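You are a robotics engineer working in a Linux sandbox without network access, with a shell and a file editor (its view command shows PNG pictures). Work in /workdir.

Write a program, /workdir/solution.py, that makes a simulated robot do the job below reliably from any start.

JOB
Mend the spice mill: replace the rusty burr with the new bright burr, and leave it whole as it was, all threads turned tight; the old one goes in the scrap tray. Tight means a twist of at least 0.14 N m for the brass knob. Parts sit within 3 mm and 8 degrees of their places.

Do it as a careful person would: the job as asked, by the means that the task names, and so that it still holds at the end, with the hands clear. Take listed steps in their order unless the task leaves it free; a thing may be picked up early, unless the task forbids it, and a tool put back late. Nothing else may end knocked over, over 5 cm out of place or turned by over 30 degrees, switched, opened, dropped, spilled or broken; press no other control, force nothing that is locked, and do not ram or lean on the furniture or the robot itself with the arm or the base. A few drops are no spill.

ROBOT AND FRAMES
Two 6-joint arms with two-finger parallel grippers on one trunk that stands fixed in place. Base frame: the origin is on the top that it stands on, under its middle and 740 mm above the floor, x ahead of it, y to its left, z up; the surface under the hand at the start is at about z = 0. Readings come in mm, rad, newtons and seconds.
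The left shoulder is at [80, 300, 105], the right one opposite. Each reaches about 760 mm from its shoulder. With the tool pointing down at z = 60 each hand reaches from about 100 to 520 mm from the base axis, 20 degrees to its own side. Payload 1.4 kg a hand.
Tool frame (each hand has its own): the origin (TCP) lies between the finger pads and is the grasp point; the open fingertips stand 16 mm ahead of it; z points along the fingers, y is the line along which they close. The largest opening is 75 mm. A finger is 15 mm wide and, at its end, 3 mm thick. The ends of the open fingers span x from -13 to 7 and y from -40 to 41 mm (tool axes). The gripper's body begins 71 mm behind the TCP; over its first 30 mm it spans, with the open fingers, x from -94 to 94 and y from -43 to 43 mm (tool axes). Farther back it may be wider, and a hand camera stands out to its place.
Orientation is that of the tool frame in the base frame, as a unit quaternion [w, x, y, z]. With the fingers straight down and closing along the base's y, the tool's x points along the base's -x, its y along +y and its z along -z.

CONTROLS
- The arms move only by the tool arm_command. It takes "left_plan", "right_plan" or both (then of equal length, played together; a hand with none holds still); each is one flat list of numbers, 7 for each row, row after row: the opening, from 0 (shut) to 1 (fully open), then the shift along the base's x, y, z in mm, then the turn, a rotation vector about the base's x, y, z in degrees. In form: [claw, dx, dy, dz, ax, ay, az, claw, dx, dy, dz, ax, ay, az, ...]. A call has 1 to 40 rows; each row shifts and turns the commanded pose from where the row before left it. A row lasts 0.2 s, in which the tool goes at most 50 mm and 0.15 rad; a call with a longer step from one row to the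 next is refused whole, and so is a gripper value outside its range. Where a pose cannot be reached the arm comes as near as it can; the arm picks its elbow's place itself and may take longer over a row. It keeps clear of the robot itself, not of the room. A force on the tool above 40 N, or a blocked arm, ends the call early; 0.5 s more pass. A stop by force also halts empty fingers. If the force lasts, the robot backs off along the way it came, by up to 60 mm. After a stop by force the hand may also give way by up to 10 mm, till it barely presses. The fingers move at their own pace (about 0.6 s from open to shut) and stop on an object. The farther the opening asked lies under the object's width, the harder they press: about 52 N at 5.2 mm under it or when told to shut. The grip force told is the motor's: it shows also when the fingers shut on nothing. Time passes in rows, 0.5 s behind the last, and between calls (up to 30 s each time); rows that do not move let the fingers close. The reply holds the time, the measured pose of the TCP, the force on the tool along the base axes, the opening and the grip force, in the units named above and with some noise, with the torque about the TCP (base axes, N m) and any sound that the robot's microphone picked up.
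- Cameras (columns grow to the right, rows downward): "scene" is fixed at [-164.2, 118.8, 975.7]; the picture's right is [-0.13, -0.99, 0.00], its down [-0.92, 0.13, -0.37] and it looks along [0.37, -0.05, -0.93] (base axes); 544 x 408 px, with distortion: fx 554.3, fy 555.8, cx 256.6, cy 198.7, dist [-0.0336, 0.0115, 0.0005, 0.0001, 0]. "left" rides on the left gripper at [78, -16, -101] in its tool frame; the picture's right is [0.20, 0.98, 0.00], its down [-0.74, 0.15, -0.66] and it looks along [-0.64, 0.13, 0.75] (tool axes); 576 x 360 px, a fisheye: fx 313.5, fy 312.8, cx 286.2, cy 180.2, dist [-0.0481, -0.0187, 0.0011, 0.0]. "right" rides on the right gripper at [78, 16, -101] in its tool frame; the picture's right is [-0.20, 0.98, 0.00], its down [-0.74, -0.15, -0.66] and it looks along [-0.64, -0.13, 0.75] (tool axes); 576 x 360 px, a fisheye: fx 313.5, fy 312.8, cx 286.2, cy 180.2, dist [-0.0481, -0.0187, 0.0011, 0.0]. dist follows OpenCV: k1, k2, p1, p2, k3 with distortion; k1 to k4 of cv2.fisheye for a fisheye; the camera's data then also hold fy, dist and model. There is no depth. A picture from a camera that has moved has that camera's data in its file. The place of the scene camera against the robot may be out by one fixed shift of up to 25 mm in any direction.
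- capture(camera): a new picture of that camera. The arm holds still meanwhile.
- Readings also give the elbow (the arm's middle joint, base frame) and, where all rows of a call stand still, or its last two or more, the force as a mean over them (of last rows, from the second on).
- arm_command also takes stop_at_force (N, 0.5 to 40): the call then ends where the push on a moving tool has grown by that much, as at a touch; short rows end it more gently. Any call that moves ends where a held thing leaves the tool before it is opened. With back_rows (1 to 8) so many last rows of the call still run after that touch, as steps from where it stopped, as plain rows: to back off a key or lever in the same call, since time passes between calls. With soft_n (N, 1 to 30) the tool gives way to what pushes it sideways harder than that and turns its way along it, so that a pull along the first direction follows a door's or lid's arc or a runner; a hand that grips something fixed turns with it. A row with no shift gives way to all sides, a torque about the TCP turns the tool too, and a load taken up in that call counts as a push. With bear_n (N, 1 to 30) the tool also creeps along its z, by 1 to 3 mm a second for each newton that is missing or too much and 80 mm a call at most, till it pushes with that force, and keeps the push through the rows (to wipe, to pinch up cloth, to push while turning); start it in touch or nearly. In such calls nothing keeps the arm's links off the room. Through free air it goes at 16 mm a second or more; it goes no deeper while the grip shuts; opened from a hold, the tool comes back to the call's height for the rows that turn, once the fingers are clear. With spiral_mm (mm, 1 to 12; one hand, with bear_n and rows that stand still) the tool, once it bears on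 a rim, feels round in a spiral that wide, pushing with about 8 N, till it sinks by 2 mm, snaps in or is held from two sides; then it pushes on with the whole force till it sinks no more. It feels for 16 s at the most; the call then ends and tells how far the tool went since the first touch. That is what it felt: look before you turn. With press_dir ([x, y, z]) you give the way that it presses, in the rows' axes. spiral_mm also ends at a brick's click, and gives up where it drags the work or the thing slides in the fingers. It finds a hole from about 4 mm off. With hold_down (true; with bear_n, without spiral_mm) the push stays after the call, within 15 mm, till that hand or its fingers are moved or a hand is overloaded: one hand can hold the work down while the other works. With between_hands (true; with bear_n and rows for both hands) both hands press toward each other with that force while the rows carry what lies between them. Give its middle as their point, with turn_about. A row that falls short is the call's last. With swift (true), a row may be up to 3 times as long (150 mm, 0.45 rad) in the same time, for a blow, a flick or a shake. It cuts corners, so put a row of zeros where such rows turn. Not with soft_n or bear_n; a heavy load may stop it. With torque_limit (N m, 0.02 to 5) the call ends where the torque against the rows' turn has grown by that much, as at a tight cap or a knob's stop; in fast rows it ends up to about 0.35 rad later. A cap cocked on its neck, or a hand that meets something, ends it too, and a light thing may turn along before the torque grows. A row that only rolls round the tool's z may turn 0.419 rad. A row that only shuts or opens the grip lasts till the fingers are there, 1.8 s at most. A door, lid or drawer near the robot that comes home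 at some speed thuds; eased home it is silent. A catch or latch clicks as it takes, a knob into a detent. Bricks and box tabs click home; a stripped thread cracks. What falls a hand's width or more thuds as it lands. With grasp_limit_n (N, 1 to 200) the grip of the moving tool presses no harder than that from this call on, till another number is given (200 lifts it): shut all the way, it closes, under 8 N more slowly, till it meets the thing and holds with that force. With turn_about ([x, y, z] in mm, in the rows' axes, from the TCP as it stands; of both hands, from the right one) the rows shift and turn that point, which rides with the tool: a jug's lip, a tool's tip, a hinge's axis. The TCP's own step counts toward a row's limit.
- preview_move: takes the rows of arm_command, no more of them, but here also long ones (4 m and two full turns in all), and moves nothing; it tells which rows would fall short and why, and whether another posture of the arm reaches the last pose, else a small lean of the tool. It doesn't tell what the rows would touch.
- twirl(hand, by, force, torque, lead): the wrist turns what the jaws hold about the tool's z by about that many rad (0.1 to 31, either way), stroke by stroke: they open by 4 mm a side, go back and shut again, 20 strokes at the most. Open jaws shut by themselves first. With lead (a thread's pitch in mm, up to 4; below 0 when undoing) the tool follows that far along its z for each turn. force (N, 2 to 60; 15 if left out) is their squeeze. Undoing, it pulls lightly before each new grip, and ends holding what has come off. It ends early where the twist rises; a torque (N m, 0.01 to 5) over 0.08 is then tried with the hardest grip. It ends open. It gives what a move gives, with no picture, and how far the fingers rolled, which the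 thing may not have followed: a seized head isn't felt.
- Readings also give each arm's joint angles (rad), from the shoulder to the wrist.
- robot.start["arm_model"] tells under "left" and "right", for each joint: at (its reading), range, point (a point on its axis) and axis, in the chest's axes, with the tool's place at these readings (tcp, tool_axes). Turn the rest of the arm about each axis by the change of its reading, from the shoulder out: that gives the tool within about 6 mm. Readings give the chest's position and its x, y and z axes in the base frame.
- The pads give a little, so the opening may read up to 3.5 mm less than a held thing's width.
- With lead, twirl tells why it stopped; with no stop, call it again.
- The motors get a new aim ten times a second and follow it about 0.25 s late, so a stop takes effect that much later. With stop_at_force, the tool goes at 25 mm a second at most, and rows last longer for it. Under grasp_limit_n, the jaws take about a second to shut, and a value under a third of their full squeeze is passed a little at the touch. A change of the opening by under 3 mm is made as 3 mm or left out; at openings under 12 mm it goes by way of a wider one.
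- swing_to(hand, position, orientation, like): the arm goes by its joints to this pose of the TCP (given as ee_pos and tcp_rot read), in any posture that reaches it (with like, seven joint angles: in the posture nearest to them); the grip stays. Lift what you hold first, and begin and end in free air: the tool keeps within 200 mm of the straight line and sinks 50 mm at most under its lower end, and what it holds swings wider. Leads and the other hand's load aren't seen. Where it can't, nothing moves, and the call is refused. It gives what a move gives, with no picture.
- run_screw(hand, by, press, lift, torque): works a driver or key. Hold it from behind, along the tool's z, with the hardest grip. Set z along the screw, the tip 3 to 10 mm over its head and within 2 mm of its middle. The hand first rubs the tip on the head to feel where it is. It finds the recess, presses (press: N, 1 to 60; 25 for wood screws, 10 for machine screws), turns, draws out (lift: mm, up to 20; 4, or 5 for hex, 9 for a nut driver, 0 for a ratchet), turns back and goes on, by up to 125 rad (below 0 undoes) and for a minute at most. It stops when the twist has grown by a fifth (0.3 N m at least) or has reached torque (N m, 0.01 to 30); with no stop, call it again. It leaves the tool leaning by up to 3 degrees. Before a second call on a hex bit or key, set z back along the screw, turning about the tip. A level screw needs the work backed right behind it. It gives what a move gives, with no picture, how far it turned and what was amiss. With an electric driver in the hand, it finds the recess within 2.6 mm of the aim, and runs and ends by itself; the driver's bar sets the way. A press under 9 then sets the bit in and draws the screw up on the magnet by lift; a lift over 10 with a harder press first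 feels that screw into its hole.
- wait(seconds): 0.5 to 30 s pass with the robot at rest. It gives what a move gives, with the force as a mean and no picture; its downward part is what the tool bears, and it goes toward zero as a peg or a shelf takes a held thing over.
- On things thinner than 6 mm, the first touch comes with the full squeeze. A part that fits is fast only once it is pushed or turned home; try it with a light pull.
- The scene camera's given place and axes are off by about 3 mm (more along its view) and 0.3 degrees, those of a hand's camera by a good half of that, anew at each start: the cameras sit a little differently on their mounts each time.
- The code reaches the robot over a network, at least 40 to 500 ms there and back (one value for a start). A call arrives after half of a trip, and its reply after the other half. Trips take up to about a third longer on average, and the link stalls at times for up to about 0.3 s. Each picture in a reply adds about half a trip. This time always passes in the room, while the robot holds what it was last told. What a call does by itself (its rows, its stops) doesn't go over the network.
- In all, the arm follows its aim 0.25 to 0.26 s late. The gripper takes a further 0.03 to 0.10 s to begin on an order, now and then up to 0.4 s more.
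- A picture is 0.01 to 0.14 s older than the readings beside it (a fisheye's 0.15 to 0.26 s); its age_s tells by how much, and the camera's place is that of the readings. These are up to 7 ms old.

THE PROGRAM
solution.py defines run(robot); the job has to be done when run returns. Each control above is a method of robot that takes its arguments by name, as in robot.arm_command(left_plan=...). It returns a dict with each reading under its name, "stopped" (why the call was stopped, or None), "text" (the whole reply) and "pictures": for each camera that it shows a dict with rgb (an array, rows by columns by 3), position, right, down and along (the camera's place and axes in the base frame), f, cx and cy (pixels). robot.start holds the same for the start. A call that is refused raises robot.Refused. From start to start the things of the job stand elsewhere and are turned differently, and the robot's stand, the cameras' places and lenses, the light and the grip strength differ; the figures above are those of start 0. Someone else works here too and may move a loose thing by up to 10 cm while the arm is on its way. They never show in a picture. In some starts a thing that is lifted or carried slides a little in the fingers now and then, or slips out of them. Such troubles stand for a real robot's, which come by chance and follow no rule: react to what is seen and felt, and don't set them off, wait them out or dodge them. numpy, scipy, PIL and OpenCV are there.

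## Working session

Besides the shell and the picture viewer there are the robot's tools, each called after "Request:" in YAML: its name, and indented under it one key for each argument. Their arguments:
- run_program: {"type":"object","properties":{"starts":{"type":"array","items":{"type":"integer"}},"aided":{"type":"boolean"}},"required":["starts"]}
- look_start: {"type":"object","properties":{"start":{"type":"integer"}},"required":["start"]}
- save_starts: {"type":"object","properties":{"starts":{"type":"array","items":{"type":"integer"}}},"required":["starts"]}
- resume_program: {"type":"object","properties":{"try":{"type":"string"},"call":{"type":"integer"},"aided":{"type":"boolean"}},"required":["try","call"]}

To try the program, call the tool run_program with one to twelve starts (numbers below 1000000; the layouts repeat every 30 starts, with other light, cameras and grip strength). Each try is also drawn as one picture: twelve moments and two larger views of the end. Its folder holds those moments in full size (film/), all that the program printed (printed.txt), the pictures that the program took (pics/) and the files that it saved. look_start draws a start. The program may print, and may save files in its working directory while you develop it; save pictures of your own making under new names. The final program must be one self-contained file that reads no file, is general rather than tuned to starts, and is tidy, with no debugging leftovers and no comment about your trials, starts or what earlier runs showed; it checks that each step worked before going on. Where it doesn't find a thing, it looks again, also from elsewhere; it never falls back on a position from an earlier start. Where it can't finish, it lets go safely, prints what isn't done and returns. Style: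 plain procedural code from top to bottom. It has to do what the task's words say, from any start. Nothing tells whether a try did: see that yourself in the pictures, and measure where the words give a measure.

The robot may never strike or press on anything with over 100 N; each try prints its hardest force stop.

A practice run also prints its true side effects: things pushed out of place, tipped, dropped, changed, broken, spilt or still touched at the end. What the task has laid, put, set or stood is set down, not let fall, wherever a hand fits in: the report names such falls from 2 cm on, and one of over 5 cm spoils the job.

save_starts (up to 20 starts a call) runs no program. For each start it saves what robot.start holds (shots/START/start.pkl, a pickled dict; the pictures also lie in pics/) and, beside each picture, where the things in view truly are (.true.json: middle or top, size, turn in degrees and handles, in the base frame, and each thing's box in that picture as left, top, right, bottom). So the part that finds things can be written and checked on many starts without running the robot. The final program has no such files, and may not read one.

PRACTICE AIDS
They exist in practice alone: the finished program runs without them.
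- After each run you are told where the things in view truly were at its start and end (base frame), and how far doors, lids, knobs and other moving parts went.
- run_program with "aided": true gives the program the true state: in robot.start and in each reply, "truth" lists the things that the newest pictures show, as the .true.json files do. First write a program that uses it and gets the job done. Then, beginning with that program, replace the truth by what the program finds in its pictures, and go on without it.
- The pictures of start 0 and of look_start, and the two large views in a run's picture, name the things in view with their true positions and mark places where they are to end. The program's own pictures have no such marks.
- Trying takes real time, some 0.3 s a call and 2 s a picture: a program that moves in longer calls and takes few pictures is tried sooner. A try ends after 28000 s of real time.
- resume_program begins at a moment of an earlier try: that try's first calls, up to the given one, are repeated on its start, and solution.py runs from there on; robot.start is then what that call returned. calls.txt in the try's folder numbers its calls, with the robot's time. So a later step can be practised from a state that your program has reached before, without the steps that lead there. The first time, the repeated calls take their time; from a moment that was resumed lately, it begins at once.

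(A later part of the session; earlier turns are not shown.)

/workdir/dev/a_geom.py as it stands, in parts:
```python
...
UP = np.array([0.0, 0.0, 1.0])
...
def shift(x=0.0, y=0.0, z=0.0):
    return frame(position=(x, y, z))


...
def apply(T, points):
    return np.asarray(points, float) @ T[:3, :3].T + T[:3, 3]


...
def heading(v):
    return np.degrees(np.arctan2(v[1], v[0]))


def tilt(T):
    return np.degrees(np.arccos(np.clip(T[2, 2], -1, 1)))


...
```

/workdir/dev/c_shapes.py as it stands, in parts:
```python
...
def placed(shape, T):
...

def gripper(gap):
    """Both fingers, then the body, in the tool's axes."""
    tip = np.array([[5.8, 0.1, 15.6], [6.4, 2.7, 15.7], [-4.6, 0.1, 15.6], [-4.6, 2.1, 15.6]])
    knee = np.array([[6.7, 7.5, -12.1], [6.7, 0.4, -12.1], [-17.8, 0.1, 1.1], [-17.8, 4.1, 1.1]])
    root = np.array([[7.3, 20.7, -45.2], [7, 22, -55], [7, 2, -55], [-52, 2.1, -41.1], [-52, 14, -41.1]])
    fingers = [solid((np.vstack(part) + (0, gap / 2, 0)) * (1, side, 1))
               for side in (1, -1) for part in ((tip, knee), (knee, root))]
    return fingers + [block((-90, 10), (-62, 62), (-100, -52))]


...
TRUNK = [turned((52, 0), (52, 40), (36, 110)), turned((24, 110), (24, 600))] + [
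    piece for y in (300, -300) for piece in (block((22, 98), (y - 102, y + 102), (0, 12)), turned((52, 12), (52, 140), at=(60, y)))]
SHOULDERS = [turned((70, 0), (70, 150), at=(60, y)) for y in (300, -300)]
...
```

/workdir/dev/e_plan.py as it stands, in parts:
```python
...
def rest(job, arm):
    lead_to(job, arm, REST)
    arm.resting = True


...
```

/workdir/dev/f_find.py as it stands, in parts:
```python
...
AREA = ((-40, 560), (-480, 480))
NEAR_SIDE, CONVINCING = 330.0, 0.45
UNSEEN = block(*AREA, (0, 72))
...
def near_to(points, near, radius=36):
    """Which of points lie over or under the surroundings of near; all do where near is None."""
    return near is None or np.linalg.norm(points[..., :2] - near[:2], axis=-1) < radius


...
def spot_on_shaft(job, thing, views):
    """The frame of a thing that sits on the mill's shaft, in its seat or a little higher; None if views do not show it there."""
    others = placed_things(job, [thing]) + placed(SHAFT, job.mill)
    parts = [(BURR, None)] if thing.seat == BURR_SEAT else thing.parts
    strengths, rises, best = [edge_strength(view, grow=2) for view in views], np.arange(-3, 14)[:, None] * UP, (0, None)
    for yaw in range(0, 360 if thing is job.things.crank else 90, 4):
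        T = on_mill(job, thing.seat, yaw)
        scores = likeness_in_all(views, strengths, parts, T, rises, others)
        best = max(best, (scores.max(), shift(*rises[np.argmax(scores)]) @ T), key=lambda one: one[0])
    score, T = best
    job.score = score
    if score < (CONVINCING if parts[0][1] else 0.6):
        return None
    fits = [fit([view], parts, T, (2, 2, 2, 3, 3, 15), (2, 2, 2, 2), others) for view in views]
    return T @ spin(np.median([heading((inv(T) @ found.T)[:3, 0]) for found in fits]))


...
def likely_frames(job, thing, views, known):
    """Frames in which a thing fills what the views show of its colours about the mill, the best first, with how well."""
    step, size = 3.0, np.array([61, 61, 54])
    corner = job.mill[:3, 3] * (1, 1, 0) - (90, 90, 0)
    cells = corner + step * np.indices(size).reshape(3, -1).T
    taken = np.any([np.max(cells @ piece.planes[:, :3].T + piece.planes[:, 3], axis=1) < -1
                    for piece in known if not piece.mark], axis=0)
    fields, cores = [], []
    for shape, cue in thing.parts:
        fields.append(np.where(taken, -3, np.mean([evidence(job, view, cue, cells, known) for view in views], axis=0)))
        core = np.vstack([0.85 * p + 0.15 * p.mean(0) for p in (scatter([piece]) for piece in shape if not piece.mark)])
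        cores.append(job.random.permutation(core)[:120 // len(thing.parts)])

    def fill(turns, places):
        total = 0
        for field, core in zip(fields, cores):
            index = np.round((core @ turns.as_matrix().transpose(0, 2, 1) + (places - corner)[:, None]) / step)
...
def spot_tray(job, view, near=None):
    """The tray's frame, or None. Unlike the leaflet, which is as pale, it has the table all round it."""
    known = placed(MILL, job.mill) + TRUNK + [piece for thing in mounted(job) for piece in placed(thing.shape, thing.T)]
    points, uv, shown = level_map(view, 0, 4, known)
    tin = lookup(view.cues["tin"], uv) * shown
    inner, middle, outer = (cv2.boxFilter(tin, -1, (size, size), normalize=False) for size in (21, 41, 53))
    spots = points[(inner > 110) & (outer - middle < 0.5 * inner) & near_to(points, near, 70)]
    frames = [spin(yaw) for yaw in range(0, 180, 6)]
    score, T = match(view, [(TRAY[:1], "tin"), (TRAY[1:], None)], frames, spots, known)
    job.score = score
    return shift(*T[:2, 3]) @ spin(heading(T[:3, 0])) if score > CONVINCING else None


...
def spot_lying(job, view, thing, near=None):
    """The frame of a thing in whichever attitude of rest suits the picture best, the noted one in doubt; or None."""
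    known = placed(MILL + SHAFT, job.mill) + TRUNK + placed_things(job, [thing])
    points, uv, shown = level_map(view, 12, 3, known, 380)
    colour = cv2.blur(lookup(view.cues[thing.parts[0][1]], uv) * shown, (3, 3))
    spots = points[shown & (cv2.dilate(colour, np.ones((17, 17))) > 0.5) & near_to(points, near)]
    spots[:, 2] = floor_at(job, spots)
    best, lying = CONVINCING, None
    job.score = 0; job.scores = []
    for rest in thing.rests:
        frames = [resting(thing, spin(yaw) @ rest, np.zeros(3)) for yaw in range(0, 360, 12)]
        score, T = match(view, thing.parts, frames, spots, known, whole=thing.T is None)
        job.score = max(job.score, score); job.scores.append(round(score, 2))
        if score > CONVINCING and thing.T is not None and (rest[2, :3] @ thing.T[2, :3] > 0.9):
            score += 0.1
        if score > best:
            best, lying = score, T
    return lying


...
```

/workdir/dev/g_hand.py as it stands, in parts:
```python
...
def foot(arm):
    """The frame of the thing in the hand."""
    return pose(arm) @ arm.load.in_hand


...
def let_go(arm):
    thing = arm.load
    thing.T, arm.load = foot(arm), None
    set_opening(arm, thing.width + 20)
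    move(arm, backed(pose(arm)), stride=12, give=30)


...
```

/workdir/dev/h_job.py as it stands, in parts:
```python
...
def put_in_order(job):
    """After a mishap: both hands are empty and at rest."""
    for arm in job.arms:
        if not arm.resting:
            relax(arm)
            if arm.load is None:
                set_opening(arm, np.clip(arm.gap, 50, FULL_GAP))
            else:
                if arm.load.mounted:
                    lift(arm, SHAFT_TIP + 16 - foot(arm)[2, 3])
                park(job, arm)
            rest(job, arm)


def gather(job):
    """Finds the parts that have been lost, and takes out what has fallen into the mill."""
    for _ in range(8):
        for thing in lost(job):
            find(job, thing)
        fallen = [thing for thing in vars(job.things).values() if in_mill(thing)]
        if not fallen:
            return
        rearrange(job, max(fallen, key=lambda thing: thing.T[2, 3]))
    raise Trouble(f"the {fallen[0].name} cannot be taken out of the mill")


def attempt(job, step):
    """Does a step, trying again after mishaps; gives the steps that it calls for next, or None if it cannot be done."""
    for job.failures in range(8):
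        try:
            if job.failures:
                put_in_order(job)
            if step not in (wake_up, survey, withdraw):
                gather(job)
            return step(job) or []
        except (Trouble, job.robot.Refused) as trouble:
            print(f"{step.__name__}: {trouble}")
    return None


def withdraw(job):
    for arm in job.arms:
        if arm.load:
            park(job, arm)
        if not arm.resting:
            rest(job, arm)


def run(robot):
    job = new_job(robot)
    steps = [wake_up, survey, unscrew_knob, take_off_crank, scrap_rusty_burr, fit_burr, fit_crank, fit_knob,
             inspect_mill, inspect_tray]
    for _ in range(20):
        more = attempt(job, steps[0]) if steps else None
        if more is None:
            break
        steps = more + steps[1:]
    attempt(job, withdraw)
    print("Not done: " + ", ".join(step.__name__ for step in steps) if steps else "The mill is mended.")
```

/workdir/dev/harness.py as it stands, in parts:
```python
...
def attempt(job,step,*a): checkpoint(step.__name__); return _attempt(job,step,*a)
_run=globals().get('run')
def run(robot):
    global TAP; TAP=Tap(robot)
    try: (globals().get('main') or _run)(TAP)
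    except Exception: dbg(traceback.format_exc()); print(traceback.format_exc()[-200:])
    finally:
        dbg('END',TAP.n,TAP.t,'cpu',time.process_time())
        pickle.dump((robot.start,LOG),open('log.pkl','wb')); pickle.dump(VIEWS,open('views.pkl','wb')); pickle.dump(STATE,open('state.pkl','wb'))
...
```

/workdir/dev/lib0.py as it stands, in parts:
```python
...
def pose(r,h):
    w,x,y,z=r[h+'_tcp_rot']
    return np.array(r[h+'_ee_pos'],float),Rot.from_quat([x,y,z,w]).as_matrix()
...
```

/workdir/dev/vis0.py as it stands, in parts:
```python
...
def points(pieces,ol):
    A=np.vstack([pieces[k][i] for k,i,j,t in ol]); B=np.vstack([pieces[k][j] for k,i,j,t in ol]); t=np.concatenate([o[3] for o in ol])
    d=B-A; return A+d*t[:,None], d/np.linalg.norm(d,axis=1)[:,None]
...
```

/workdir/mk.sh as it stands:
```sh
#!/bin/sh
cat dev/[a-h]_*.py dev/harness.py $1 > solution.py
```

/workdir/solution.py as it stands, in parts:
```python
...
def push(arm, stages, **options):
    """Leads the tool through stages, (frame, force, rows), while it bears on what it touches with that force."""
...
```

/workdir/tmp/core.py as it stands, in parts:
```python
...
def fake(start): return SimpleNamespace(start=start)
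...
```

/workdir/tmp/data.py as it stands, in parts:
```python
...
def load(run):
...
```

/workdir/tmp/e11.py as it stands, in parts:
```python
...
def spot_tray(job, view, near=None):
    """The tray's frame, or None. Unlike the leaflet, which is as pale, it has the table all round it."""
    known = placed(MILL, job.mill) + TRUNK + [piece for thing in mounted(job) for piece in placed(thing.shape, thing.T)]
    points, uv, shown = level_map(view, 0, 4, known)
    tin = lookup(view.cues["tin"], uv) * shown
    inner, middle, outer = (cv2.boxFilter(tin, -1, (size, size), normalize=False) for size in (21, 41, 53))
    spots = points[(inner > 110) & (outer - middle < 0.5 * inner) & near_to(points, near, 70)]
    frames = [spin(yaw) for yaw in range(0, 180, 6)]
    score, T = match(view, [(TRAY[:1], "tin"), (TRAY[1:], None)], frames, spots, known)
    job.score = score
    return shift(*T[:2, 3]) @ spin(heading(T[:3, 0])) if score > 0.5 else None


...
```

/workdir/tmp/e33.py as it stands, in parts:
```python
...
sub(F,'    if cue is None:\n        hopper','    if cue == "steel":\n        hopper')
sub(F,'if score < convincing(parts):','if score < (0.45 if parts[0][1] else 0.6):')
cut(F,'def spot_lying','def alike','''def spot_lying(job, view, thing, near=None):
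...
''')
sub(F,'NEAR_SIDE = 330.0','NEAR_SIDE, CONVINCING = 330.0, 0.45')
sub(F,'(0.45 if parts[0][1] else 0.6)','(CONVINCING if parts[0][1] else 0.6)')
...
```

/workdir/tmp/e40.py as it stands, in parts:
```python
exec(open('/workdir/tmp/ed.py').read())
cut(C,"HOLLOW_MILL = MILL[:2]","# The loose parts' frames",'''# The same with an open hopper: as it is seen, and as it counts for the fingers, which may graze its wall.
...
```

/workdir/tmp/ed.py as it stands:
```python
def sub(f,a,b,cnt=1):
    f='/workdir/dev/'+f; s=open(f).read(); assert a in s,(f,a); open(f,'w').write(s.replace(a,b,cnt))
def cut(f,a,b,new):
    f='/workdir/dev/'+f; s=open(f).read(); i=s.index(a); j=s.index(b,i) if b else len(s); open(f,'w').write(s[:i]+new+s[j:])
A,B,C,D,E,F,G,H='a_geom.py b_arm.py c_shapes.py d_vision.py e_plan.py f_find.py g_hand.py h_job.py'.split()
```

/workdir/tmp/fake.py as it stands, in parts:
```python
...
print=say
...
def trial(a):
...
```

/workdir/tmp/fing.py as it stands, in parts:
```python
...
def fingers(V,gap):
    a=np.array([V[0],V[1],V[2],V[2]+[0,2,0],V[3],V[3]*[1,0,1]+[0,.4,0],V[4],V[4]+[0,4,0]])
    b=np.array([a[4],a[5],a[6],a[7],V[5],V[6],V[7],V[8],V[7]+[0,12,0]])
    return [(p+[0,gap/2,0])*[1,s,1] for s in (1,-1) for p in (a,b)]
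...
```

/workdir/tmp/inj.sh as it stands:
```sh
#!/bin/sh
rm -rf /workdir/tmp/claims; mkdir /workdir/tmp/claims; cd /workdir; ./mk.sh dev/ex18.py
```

```bash
cd /workdir; cat > tmp/e41.py <<'EOF'
exec(open('/workdir/tmp/ed.py').read())
sub(F,"NEAR_SIDE, CONVINCING = 330.0, 0.45","NEAR_SIDE = 330.0")
sub(F,"if score < (CONVINCING if parts[0][1] else 0.6):","if score < (0.45 if parts[0][1] else 0.6):")
sub(F,"if score > CONVINCING else None","if score > 0.5 else None")
sub(F,"    best, lying = CONVINCING, None\n","    best, lying = 0.0, None\n")
sub(F,'''        if score > CONVINCING and thing.T is not None and (rest[2, :3] @ thing.T[2, :3] > 0.9):
            score += 0.1
        if score > best:
            best, lying = score, T
''','''        as_noted = thing.T is not None and rest[2, :3] @ thing.T[2, :3] > 0.9
        if score > (0.45 if as_noted else 0.54) and score + 0.1 * as_noted > best:
            best, lying = score + 0.1 * as_noted, T
''')
sub(F,'''    spots = points[shown & (cv2.dilate(colour, np.ones((17, 17))) > 0.5) & near_to(points, near)]
''','''    spots = points[shown & (cv2.dilate(colour, np.ones((17, 17))) > 0.5) & near_to(points, near)]
    spots = spots[~inside(job.background, spots, 25)]
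''')
sub(F,'''    taken = np.any([np.max(cells @ piece.planes[:, :3].T + piece.planes[:, 3], axis=1) < -1
                    for piece in known if not piece.mark], axis=0)
    fields, cores = [], []
''','''    taken, fields, cores = inside(known, cells, 1), [], []
''')
sub(C,'''def gripper(gap):''','''def inside(shape, points, depth):
    """Which of points lie more than depth inside a shape."""
    return np.any([np.max(points @ piece.planes[:, :3].T + piece.planes[:, 3], axis=1) < -depth
                   for piece in shape if not piece.mark], axis=0)


def gripper(gap):''')
cut(H,"def withdraw(job):","def run(robot):",'')
sub(H,'''def gather(job):''','''def let_go_here(job):
    """Where no proper place can be reached: lowers each load till it meets something, and opens the fingers."""
    for arm in job.arms:
        if arm.load:
            height = max(apply(foot(arm), arm.load.points)[:, 2].min(), 0)
            push(arm, [(shift(z=-height) @ pose(arm), 0 * UP, int(height / 6) + 2)], stop_at_force=10)
            let_go(arm)


def gather(job):''')
sub(H,'''    """After a mishap: both hands are empty and at rest."""''','''    """Leaves both hands empty and at rest."""''')
sub(H,"(wake_up, survey, withdraw)","(wake_up, survey, put_in_order, let_go_here)")
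sub(H,'''    attempt(job, withdraw)
''','''    if attempt(job, put_in_order) is None:
        attempt(job, let_go_here)
''')
EOF
python3 tmp/e41.py; grep -n "inside" dev/[a-h]_*.py; grep -n "withdraw\|CONVINCING" dev/*.py tmp/fake*.py; cat dev/harness.py dev/ex18.py
```

```text
dev/c_shapes.py:45:def inside(shape, points, depth):
dev/c_shapes.py:46:    """Which of points lie more than depth inside a shape."""
dev/d_vision.py:49:    inside = (uv[..., 0] > margin) & (uv[..., 0] < width - margin) & (uv[..., 1] > margin) & (uv[..., 1] < height - margin)
dev/d_vision.py:51:        inside &= np.hypot(uv[..., 0] - view.lens["cx"], uv[..., 1] - view.lens["cy"]) < 290
dev/d_vision.py:52:    return inside
dev/d_vision.py:248:            inside, outside = (lookup(view.cues[cue], uv + side * line.normals) for side in (-3, 3))
dev/d_vision.py:249:            score = 0.6 * score + 0.4 * np.where(line.outer, inside - outside, np.maximum(inside, outside))
dev/f_find.py:220:    taken, fields, cores = inside(known, cells, 1), [], []
dev/f_find.py:411:    spots = spots[~inside(job.background, spots, 25)]
tmp/fake2.py:3:exec(open("/workdir/dev/h_job.py").read().split("def attempt")[1].split("def withdraw")[0].replace("range(8)","range(2)").join(["def attempt",""]))
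# ---- development harness
import pickle, time, traceback
np.set_printoptions(suppress=True, linewidth=200, precision=2)
LOG=[]; DBG=open('dbg.txt','w'); VIEWS=[]; STATE={}; TAP=None; JOB=None
def dbg(*a): print(*a,file=DBG); DBG.flush()
class Tap:
    def __init__(s,robot): s._r=robot; s.start=robot.start; s.Refused=robot.Refused; s.n=0; s.truth={}; s.t=0; s._t(robot.start)
    def _t(s,r):
        s.t=r.get('time_s',s.t)
        for t in r.get('truth') or []:
            if 'centre' in t: s.truth[t['name']]=t
    def __getattr__(s,name):
        f=getattr(s._r,name)
        def g(**kw):
            r=f(**kw); s.n+=1; s._t(r); LOG.append((name,kw,{k:v for k,v in r.items() if k!='pictures'}))
            if r.get('stopped'): dbg(f'   #{s.n} STOP',r['stopped'][:110])
            return r
        return g
def ang(T):
    a=Rotation.from_matrix(T[:3,:3]@np.diag([-1.,1,-1])).as_euler('ZYX',degrees=True); return np.round([a[0],-a[1],a[2]],1)
def fmt(x):
    if isinstance(x,np.ndarray) and x.shape==(4,4): return f"<{x[0,3]:.1f} {x[1,3]:.1f} {x[2,3]:.1f} y{heading(x[:3,0]):.1f} t{tilt(x):.1f}>"
    if isinstance(x,SimpleNamespace):
        if hasattr(x,'support'): return f"fit{fmt(x.T)} s{x.support:.2f} n{x.count}"
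        if hasattr(x,'lens'): return f"view{getattr(x,'n','')}"
        if hasattr(x,'cost'): return f"{x.arm.side} c{x.cost:.1f} {x.G[:3,3].round().astype(int)} {ang(x.G)[:2]}"
        return getattr(x,'name',None) or getattr(x,'side','')
    if isinstance(x,(float,np.floating)): return f"{x:.2f}"
    if isinstance(x,(tuple,list)): return '('+' '.join(fmt(i) for i in x[:4])+')'
    if isinstance(x,np.ndarray): return str(x) if x.size<7 else ''
    return getattr(x,'__name__',str(x))
def truth(name):
    t=[v for k,v in TAP.truth.items() if name.split()[0] in k and name.split()[-1] in k]
    return f"TRUE {t[0]['centre']} y{t[0]['yaw']} t{t[0]['tilt']}" if t else ''
DEPTH=[0]
def traced(name,enter=False):
    f=globals().get(name)
    if f is None: return
    def g(*a,**k):
        head=f"{name}({' '.join(fmt(x) for x in a if fmt(x))[:70]})"
        if enter: dbg(' '*DEPTH[0]+f"#{TAP.n} t{TAP.t:.0f} > {head}")
        DEPTH[0]+=1
        try: r=f(*a,**k)
        except Trouble as e: dbg(' '*DEPTH[0]+f"#{TAP.n} {name} TROUBLE {e}"); raise
        finally: DEPTH[0]-=1
        th=[x for x in a if isinstance(x,SimpleNamespace) and hasattr(x,'grips')]
        if (not enter or r is not None) and not (name=='sight_mill' and r) and not (name in('spot_tray','spot_bore') and r is None): dbg(' '*DEPTH[0]+f"#{TAP.n} {head if not enter else '< '+name} = {fmt(r)}",truth(th[0].name) if th else '')
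        if name in('spot_lying','spot_on_shaft','spot_in_mill') or name=='spot_tray' and r is not None: DBG.seek(DBG.tell()-1); dbg(f' score {JOB.score:.2f}',np.array(JOB.scores) if name in('spot_lying','spot_in_mill') else '')
        if name in('seat_burr','thread_burr'): dbg('   foot',fmt(foot(a[-2] if name=='thread_burr' else a[0])),truth('bright'))
        return r
    g.__name__=name; globals()[name]=g
_look=look
def look(arm):
    v=_look(arm); v.n=len(VIEWS)
    VIEWS.append(dict(tag=f'#{TAP.n}',side=arm.side,pic=v.lens,tool=v.tool,q=v.q,mount=arm.mount,gap=arm.gap,truth=dict(TAP.truth),state=snapshot())); return v
def snapshot():
    if JOB is None: return None
    return dict(arms=[{k:(v.name if k=='load' and v else v) for k,v in vars(a).items() if k not in('robot','reply','open_view','lookouts','cameras')} for a in JOB.arms],
        things={n:{k:v for k,v in vars(t).items() if k in('T','mounted','last_seen','in_hand','width','grip')} for n,t in vars(JOB.things).items()},
        job={k:v for k,v in vars(JOB).items() if k not in('robot','arms','things','sightings','random')},sightings=[(s[0].side,*s[1:]) for s in JOB.sightings])
def restore(robot,run,call=None,view=None):
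    V=pickle.load(open(f'/workdir/runs/{run}/views.pkl','rb')); st=V[view]['state'] if call is None else pickle.load(open(f'/workdir/runs/{run}/state.pkl','rb'))[call]
    start=pickle.load(open(f'/workdir/runs/{run}/log.pkl','rb'))[0]
    job=new_job(SimpleNamespace(start=start)); vars(job).update(st['job']); job.random=np.random.default_rng(0)
    for n,t in st['things'].items():
        th=getattr(job.things,n); vars(th).update(t); th.grip=th.grip if hasattr(th.grip,'T') else th.grips[0]
    job.robot=robot
    for a,d in zip(job.arms,st['arms']):
        vars(a).update(d); a.robot=robot; a.load=next((t for t in vars(job.things).values() if t.name==d['load']),None)
        w=[v for v in V if v['side']==a.side][0]; a.open_view=new_view(w['pic'],w['tool']@w['mount'],placed(gripper(w['gap']),w['tool']))
        if call is not None: plan_lookouts(a); take_reading(a,robot.start)
    job.sightings=[(job.arms[s[0]=='right'],*s[1:]) for s in st['sightings']]
    return job
def checkpoint(tag): STATE[TAP.n]=snapshot(); dbg(f'== {tag} at call {TAP.n}')
_new_job=new_job
def new_job(robot):
    global JOB; JOB=_new_job(robot); return JOB
for _n in 'find_tray find take set_down start_thread tighten rearrange shove put_in_order turn_crank thread_burr seat_burr'.split(): traced(_n,True)
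for _n in 'sight_mill spot_tray spot_bore spot_lying spot_on_shaft spot_in_mill choose_grasp relocate in_hand_look lower'.split(): traced(_n)
_print=print
def print(*a,**k):
    _print(*a,**k)
    if not k and TAP: dbg('!!',*a)
_attempt=globals().get('attempt')
def attempt(job,step,*a): checkpoint(step.__name__); return _attempt(job,step,*a)
_run=globals().get('run')
def run(robot):
    global TAP; TAP=Tap(robot)
    try: (globals().get('main') or _run)(TAP)
    except Exception: dbg(traceback.format_exc()); print(traceback.format_exc()[-200:])
    finally:
        dbg('END',TAP.n,TAP.t,'cpu',time.process_time())
        pickle.dump((robot.start,LOG),open('log.pkl','wb')); pickle.dump(VIEWS,open('views.pkl','wb')); pickle.dump(STATE,open('state.pkl','wb'))
def overlay(view,items,sc=1.5):
    im=cv2.resize((255*(view.rgb[:,:,::-1]/255)**.7).astype(np.uint8),None,fx=sc,fy=sc,interpolation=cv2.INTER_CUBIC)
    for shape,T in items:
        for p in outline(view,shape,T,view.hidden,3).uv: cv2.circle(im,tuple(((p+.5)*sc).astype(int)),1,(0,255,0),-1)
    return im
# fault injection: drops over the mill
import os, json
PLANS=json.load(open('/workdir/tmp/plans.json'))
def _claim():
    for k in range(len(PLANS)):
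        try: os.close(os.open(f'/workdir/tmp/claims/{k}',os.O_CREAT|os.O_EXCL)); return k
        except FileExistsError: pass
    return 0
PLAN=[]
def _drop(arm,phase):
    load=arm.load
    for p in PLAN:
        if load is not None and p[0] in load.name and p[1]==phase:
            PLAN.remove(p); d=np.array(p[2:5],float)
            if d.any(): move(arm,shift(*d)@pose(arm),give=20)
            print('INJECT',p)
            load.T, load.last_seen, load.mounted, arm.load = None, pose(arm)[:3, 3], False, None
            set_opening(arm,min(75,load.width+22)); send(arm,still(arm,5))
            dbg('   dropped',truth(load.name))
            raise Trouble('injected drop of the '+load.name)
_sd=set_down
def set_down(job,arm,T):
    if near_to(foot(arm)[:3,3],job.mill[:3,3],25): _drop(arm,'off')
    return _sd(job,arm,T)
_ta=take_aim
def take_aim(job,arm):
    _ta(job,arm); _drop(arm,'on')
_lf=lift
def lift(arm,rise,*a):
    if arm.load.mounted and any(p[0] in arm.load.name and p[1]=='mid' for p in PLAN):
        p=[p for p in PLAN if p[0] in arm.load.name and p[1]=='mid'][0]; _lf(arm,p[5]); _drop(arm,'mid')
    return _lf(arm,rise,*a)
def main(robot):
    PLAN.extend(PLANS[_claim()]); _run(robot)
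```

```bash
cd /workdir; sed -i 's/def inside(shape/def enclosed(shape/' dev/c_shapes.py; sed -i 's/= inside(known/= enclosed(known/; s/~inside(job/~enclosed(job/' dev/f_find.py; sed -i 's/def withdraw/def run(/' tmp/fake2.py; sed -i 's/put_in_order turn_crank/put_in_order let_go_here turn_crank/' dev/harness.py; (OMP_NUM_THREADS=1 timeout 500 python3 tmp/fake.py 0 8 0.15 > tmp/f1.out 2>&1 &) ; OMP_NUM_THREADS=1 timeout 500 python3 tmp/fake.py 8 16 0.15 2>&1 | tail -30; tail -30 tmp/f1.out
```

```text
12 calls 687 rows 4252 pics 114 takes 28 minc (11.9, 6, 180) cpu 126 DROP knob [139. -67.  15.] 90 x1 | DROP crank [ 318. -146.   18.] 142 x1 | DROP rusty burr [317. -90.   0.] 0 x1 | fit_crank: the crank cannot be taken up x1
good 9 of 9
5 calls 212 rows 1872 pics 47 takes 5 minc (12.7, 6, 208) cpu 45 DROP knob [276. 219.  20.] 180 x1 | DROP crank [254. 209.  15.] 79 x1 | DROP rusty burr [118. 170.  18.] 96 x1 | fit_crank: no hand can get at the crank where it lies x8 | Not done: fit_crank, fit_knob, inspect_mill, inspect_tray x1
good 8 of 9
```

```bash
cd /workdir; cat tmp/fake.py; cat tmp/fake2.py
```

```text
# kinematic stand-in for testing the planning: fake.py first last drop_rate
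import sys,glob,pickle,time,traceback,os
sys.path.insert(0,'/workdir/tmp'); import lay
exec(''.join(open(f).read() for f in sorted(glob.glob('/workdir/dev/[a-h]_*.py'))))
from multiprocessing import Pool
L=lay.layouts(); W=SimpleNamespace()
class Robot:
    class Refused(Exception): pass
    def __init__(s,start): s.start=start; s.r=dict(start)
    def preview_move(s,**kw): W.calls+=1; return {'text':''}
    def arm_command(s,**kw):
        side='left' if 'left_plan' in kw else 'right'; arm=W.job.arms[side=='right']; aim,q=arm.aim,arm.q; W.calls+=1
        text=''; rows=np.reshape(kw[side+'_plan'],(-1,7)); stopped=None
        for k,row in enumerate(rows):
            aim=displaced(aim,np.r_[row[1:4],np.radians(row[4:])])
            want=inverse(arm,aim,q,*arm.limits.T)[0]; q=q+(want-q)-np.clip(want-q,*DEAD_BAND); W.rows+=1
            if W.free and k%2==0:
                pts=apply(pose(arm,q),open_hand(50)[::3]); pcs=W.fixed+[p for n,T in W.T.items() if not(arm.load and arm.load.name==n) for p in placed(W.things[n].shape,T)]
                c=clearances(bundle(pcs),pts); 
                if c.min()<W.minc[0]: W.minc=(round(float(c.min()),1),int(np.argmin(c)),W.calls)
            if arm.load and not arm.load.mounted and W.rng.random()<W.rate*(np.abs(row[1:]).sum()>3) and W.drops<3:
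                drop(arm.load,pose(arm,q)[:3,3]); text='left the tool'; stopped='slip'; break
        T=forward(arm,q)[0]; x,y,z,w=Rotation.from_matrix(T[:3,:3]).as_quat(); j=np.zeros(7); j[MOVING]=q
        gap=row[0]*75
        if gap<1: gap=W.width
        elif arm.load: gap=arm.load.width
        s.r.update({side+'_tcp_rot':[w,x,y,z],side+'_ee_pos':T[:3,3],side+'_joint angles':j,side+'_finger_gap':gap,'text':text,'stopped':stopped}); return dict(s.r)
def drop(th,p):
    pcs=bundle(W.fixed+TRUNK+[q for n,T in W.T.items() if n!=th.name for q in placed(W.things[n].shape,T)])
    while 1:
        spot=np.r_[p[:2]+W.rng.normal(0,55,2),0]; spot[2]=floor_at(W.job,spot)
        T=resting(th,spin(W.rng.uniform(0,360))@th.rests[W.rng.integers(len(th.rests))],spot)
        if clearance(pcs,apply(T,th.points))>1 and spot[0]>20: break
    W.T[th.name]=T; W.drops+=1; say('DROP',th.name,T[:3,3].round(),round(tilt(T)))
def say(*a): W.log.append(' '.join(map(str,a)))
print=say
def look(arm):
    W.calls+=1; W.pics+=1
    return SimpleNamespace(arm=arm,q=arm.q,tool=pose(arm),camera=pose(arm)@arm.mount)
def renew(v): pass
def wake(arm):
    base=arm.points[0]; move(arm, tool_pose((base[0] + 190, base[1], 160), 0, 5), give=20); move(arm, tool_pose((base[0] + 170, base[1], 175), -40 * np.sign(base[1]), 8), give=20)
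    arm.open_view=new_view(W.start['pictures'][arm.side],pose(arm)@arm.mount,placed(gripper(75),pose(arm))); plan_lookouts(arm)
def sees(view,p):
    seen=apply(inv(view.camera),p); uv=project(view.arm.open_view,seen)
    return in_picture(view.arm.open_view,uv) and lookup(view.arm.open_view.free.astype(np.float32),uv[None,None])[0,0]>.5 and seen[2]>.4*np.linalg.norm(seen) and np.linalg.norm(seen)<400 and min(entry(pc,view.camera[:3,3],p[None],0)[0] for pc in placed(MILL[:3],W.mill))>1
def spot_lying(job,view,th,near=None):
    T=W.T[th.name]; m=apply(T,th.middle)
    return T if sees(view,m) and near_to(m,near) and m[2]<60 else None
def spot_bore(job,view,near=None): return spot_lying(job,view,job.things.bright,near) if tilt(W.T['bright burr'])<10 else None
def spot_tray(job,view,near=None): return W.tray if sees(view,W.tray[:3,3]) else None
def spot_on_shaft(job,th,views):
    T=W.T[th.name]; return T if np.linalg.norm(T[:2,3]-W.mill[:2,3])<6 and T[2,3]>30 else None
def spot_in_mill(*a): return None
def map_background(job,views=()): job.background=[leaning([(560,-900),(560,900)]),leaning(apply(W.LT,[(x,y,0) for x in(-105,96) for y in(-230,230)])[:,:2])]
def visible(view,pts,pcs): return [sees(view,pts.mean(0))]
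def sight_mill(*a): return True
def sight_knob(*a): pass
def in_hand_look(*a): pass
def tighten(job,arm): W.T['knob']=on_mill(job,KNOB_SEAT); set_opening(arm,44); return True
def find_mill(job):
    job.unknown=[block(*AREA,(0,140))]; v=[look_at(job,table_grid(50,40).reshape(-1,3),500,800,[a])[0] for a in job.arms]; job.mill=W.mill; return v
def comes_up(job,arm):
    if arm.load: W.T['knob']=on_mill(W.job,121); return False
    if W.job.things.knob.T[2,3]<119: return False
    push(arm,[(shift(z=14)@pose(arm),0*UP,4)]); return True
_close=close_on
def close_on(arm,th,width,force=200): W.width=width; _close(arm,th,width,force)
def lower(arm,T): move(arm,T@inv(arm.load.in_hand),within=1,give=12); return 0
_let=let_go
def let_go(arm):
    th=arm.load; T=foot(arm)
    W.T[th.name]=on_mill(W.job,th.seat,heading(T[:3,0])) if th.mounted else settled(th,T,floor_at(W.job,apply(T,th.middle))); _let(arm)
_lead=lead_to
def lead_to(*a):
    W.free=True
    try: _lead(*a)
    finally: W.free=False
_take=take
def take(job,th,g): W.takes+=1; W.trace.append(f'take {th.name} {g.arm.side} {g.G[:3,3].round()} l{g.lean} t{tilt(th.T):.0f}'); return _take(job,th,g)
_shove=shove
def shove(job,th):
    _shove(job,th); T=W.T[th.name]; d=(th.last_seen-apply(T,th.middle))*(1,1,0); W.T[th.name]=shift(*d)@T; W.trace.append(f'shove {th.name} {d.round()}')
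_new=new_job
def new_job(robot): W.job=_new(robot); return W.job
def trial(a):
    k,rate=a; l=L[k%30]; rng=np.random.default_rng(k); start=pickle.load(open(f'/workdir/shots/{k%30 if k%30!=18 else 48}/start.pkl','rb'))
    jit=lambda s: np.r_[rng.normal(0,s,2),0]*(k>=30)
    m=np.r_[(l.get('rusty burr') or l['brass knob'])['centre'][:2],0]+jit(2); th={t.name:t for t in vars(new_things()).values()}
    lf=l['mill leaflet']; LT=shift(*lf['centre'][:2])@spin(wrap(lf['yaw']+90,180))
    vars(W).update(start=start,rng=rng,rate=rate,drops=0,calls=0,rows=0,pics=0,takes=0,log=[],trace=[],free=False,minc=(99,0,0),width=0,things=th,mill=shift(*m+RIM*UP),
        tray=shift(*np.r_[l['scrap tray']['centre'][:2],0]+jit(6))@spin(l['scrap tray']['yaw']),
        T={'knob':shift(*m+114*UP),'crank':shift(*m+104*UP)@spin(-90),'rusty burr':shift(*m+42*UP)@spin(-90),'bright burr':shift(*np.r_[l['bright burr']['centre'][:2],0]+jit(8))})
    W.LT=LT; W.fixed=placed([solid([(x,y,z) for x,z in((-96,0),(96,0),(96,265)) for y in(-210,210)])],LT)+placed(MILL+SHAFT,W.mill)+placed(TRAY,W.tray)
    t0=time.time()
    try: run(Robot(start))
    except Exception: say(traceback.format_exc()[-700:])
    return k,W.log,f'calls {W.calls} rows {W.rows} pics {W.pics} takes {W.takes} minc {W.minc} cpu {time.time()-t0:.0f}',W.trace
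if __name__=='__main__':
    import builtins,itertools
    a,b,rate=int(sys.argv[1]),int(sys.argv[2]),float(sys.argv[3]); good=0
    for k,log,s,tr in Pool(2).imap(trial,[(k,rate) for k in range(a,b+1)]):
        ok=log[-1]=='The mill is mended.'; good+=ok; log=[f'{x} x{len(list(g))}' for x,g in itertools.groupby(x for x in log if 'slipped' not in x and 'mended' not in x)]
        if not ok or os.environ.get('V') or any(not x.startswith('DROP') for x in log) or float(s.split('(')[1].split(',')[0])<3: builtins.print(k,s,' | '.join(log)[:600],flush=True)
        if os.environ.get('V')=='2': builtins.print('\n'.join(tr))
    builtins.print('good',good,'of',b+1-a)
# one dropped thing, then fetch: fake2.py first last
exec(open('/workdir/tmp/fake.py').read().split("if __name__")[0])
exec(open("/workdir/dev/h_job.py").read().split("def attempt")[1].split("def run(")[0].replace("range(8)","range(2)").join(["def attempt",""]))
def run(robot):
    job=new_job(robot); t=job.things; rng=W.rng
    for a in job.arms: wake(a)
    job.mill,job.tray,job.crank_yaw=W.mill,W.tray,-90; map_background(job)
    for th in vars(t).values(): th.T=W.T[th.name]; th.mounted=th is not t.bright
    arm=nearest_arm(job); stage=os.environ.get('S') or ['knob','crank','rusty','bright'][W.k%4]
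    def put(th,in_hand): th.mounted=False; th.T=W.T[th.name]=place_for(job,arm,th,in_hand,free_spots(job,arm,th),[0])
    if stage!='knob': put(t.knob,KNOB_IN_HAND)
    if stage in('rusty','bright'): put(t.crank,inv(tool_pose((0,0,16),0)))
    if stage=='bright': t.rusty.mounted=False; t.rusty.T=W.T['rusty burr']=W.tray@shift(z=4)
    th=getattr(t,stage); drop(th,W.mill[:3,3]+np.r_[rng.normal(0,30,2),0]); th.mounted=False; th.T=W.T[th.name]; W.log[-1]+=f' r{np.linalg.norm(apply(th.T,th.middle)[:2]-W.mill[:2,3]):.0f}'
    def step(job):
        if stage=='rusty': return scrap_rusty_burr(job)
        if stage=='knob': fetch(job,th,(0,),lambda *_:True,[arm])
        if stage=='crank': fetch(job,th,(0,10,20,30),by_the_eye(job,-90))
        if stage=='bright': return fit_burr(job)
    if attempt(job,step) is not None: say('The mill is mended.')
    W.log.append(W.log.pop() )
_trial=trial
def trial(k): W.k=k//30+k; return _trial((k,0))
if __name__=='__main__':
    import builtins,itertools
    a,b=int(sys.argv[1]),int(sys.argv[2]); good=0; takes=[]
    for k,log,s,tr in Pool(2).imap_unordered(trial,list(map(int,sys.argv[3:])) or range(a,b+1)):
        ok=log[-1]=='The mill is mended.'; good+=ok; takes.append(len(tr)); log=[f'{x} x{len(list(g))}' for x,g in itertools.groupby(x for x in log if 'slipped' not in x and 'mended' not in x)]
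        if not ok or os.environ.get('V') or len(log)>1 or len(tr)>5 or float(s.split('(')[1].split(',')[0])<-1: builtins.print(k,s[s.index('takes'):],' | '.join(log)[:300],flush=True)
        if os.environ.get('V')=='2': builtins.print('\n'.join(tr))
    builtins.print('good',good,'of',b+1-a,np.bincount(takes))
```

```bash
cd /workdir; cat > tmp/c30.py <<'EOF'
exec(open('/workdir/tmp/fake.py').read().split("if __name__")[0])
import builtins
k,log,s,tr=trial((int(sys.argv[1]),float(sys.argv[2])))
builtins.print(log[:5],tr)
job=W.job; builtins.print('mill',W.mill[:3,3].round(),'tray',W.tray[:3,3].round(),{n:(T[:3,3].round(),round(tilt(T)),round(heading(T[:3,0]))) for n,T in W.T.items()})
im=np.full((960,700,3),255,np.uint8)
P=lambda p:np.c_[p[:,0]+100,480-p[:,1]].astype(np.int32)
for pcs,c in [(W.fixed,(0,0,0)),(TRUNK+SHOULDERS,(99,99,99)),(job.background[1:],(200,0,0))]+[(placed(W.things[n].shape,T),(0,0,255)) for n,T in W.T.items()]:
    for pc in pcs: cv2.polylines(im,[cv2.convexHull(P(pc.corners))],True,c)
cv2.imwrite('/workdir/tmp/m.png',im)
EOF
OMP_NUM_THREADS=1 python3 tmp/c30.py 5 0.15
```

```text
['DROP knob [276. 219.  20.] 180', 'unscrew_knob: the knob slipped out of the fingers', 'DROP crank [254. 209.  15.] 79', 'take_off_crank: the crank slipped out of the fingers', 'DROP rusty burr [118. 170.  18.] 96'] ['take crank left [235. 130. 120.] l0 t0', 'take rusty burr left [235. 130.  90.] l20 t0', 'take rusty burr left [141.  99.  18.] l15 t96', 'take rusty burr left [297. 374.  16.] l0 t96', 'take bright burr left [ 77. 105.  48.] l18 t0']
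mill [235. 130.  78.] tray [267.   6.   0.] {'knob': (array([276., 219.,  20.]), 180, 55), 'crank': (array([254., 209.,  15.]), 79, -40), 'rusty burr': (array([264.,  41.,  22.]), 96, 95), 'bright burr': (array([235., 130.,  42.]), 0, 0)}
```

View /workdir/tmp/m.png

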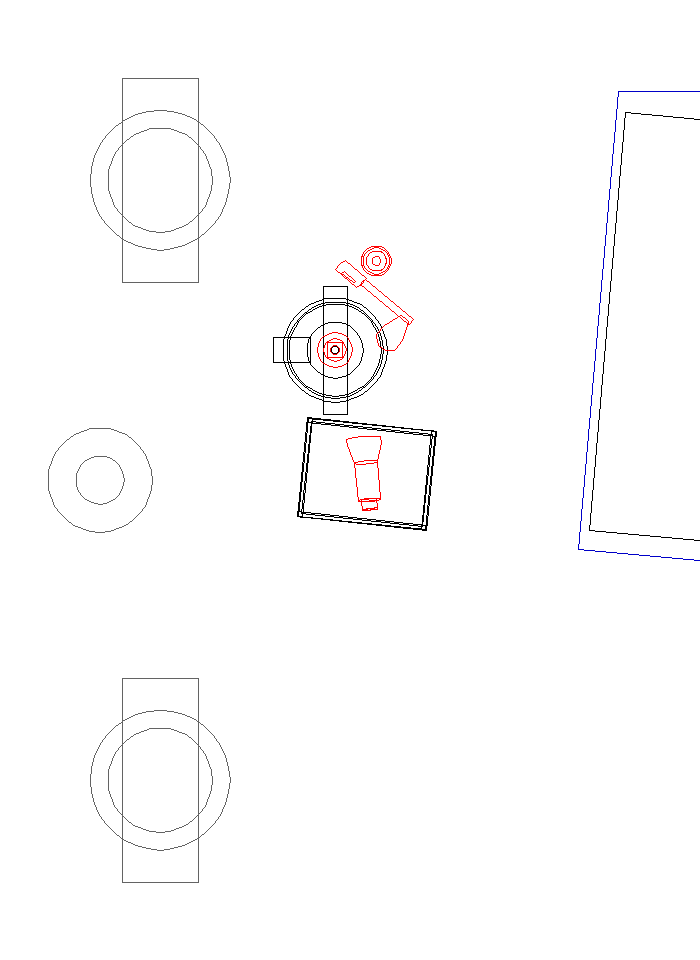

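```bash
cd /workdir; tmp/inj.sh; python3 -c "import ast;ast.parse(open('solution.py').read())"
```

```text
(no output)
```

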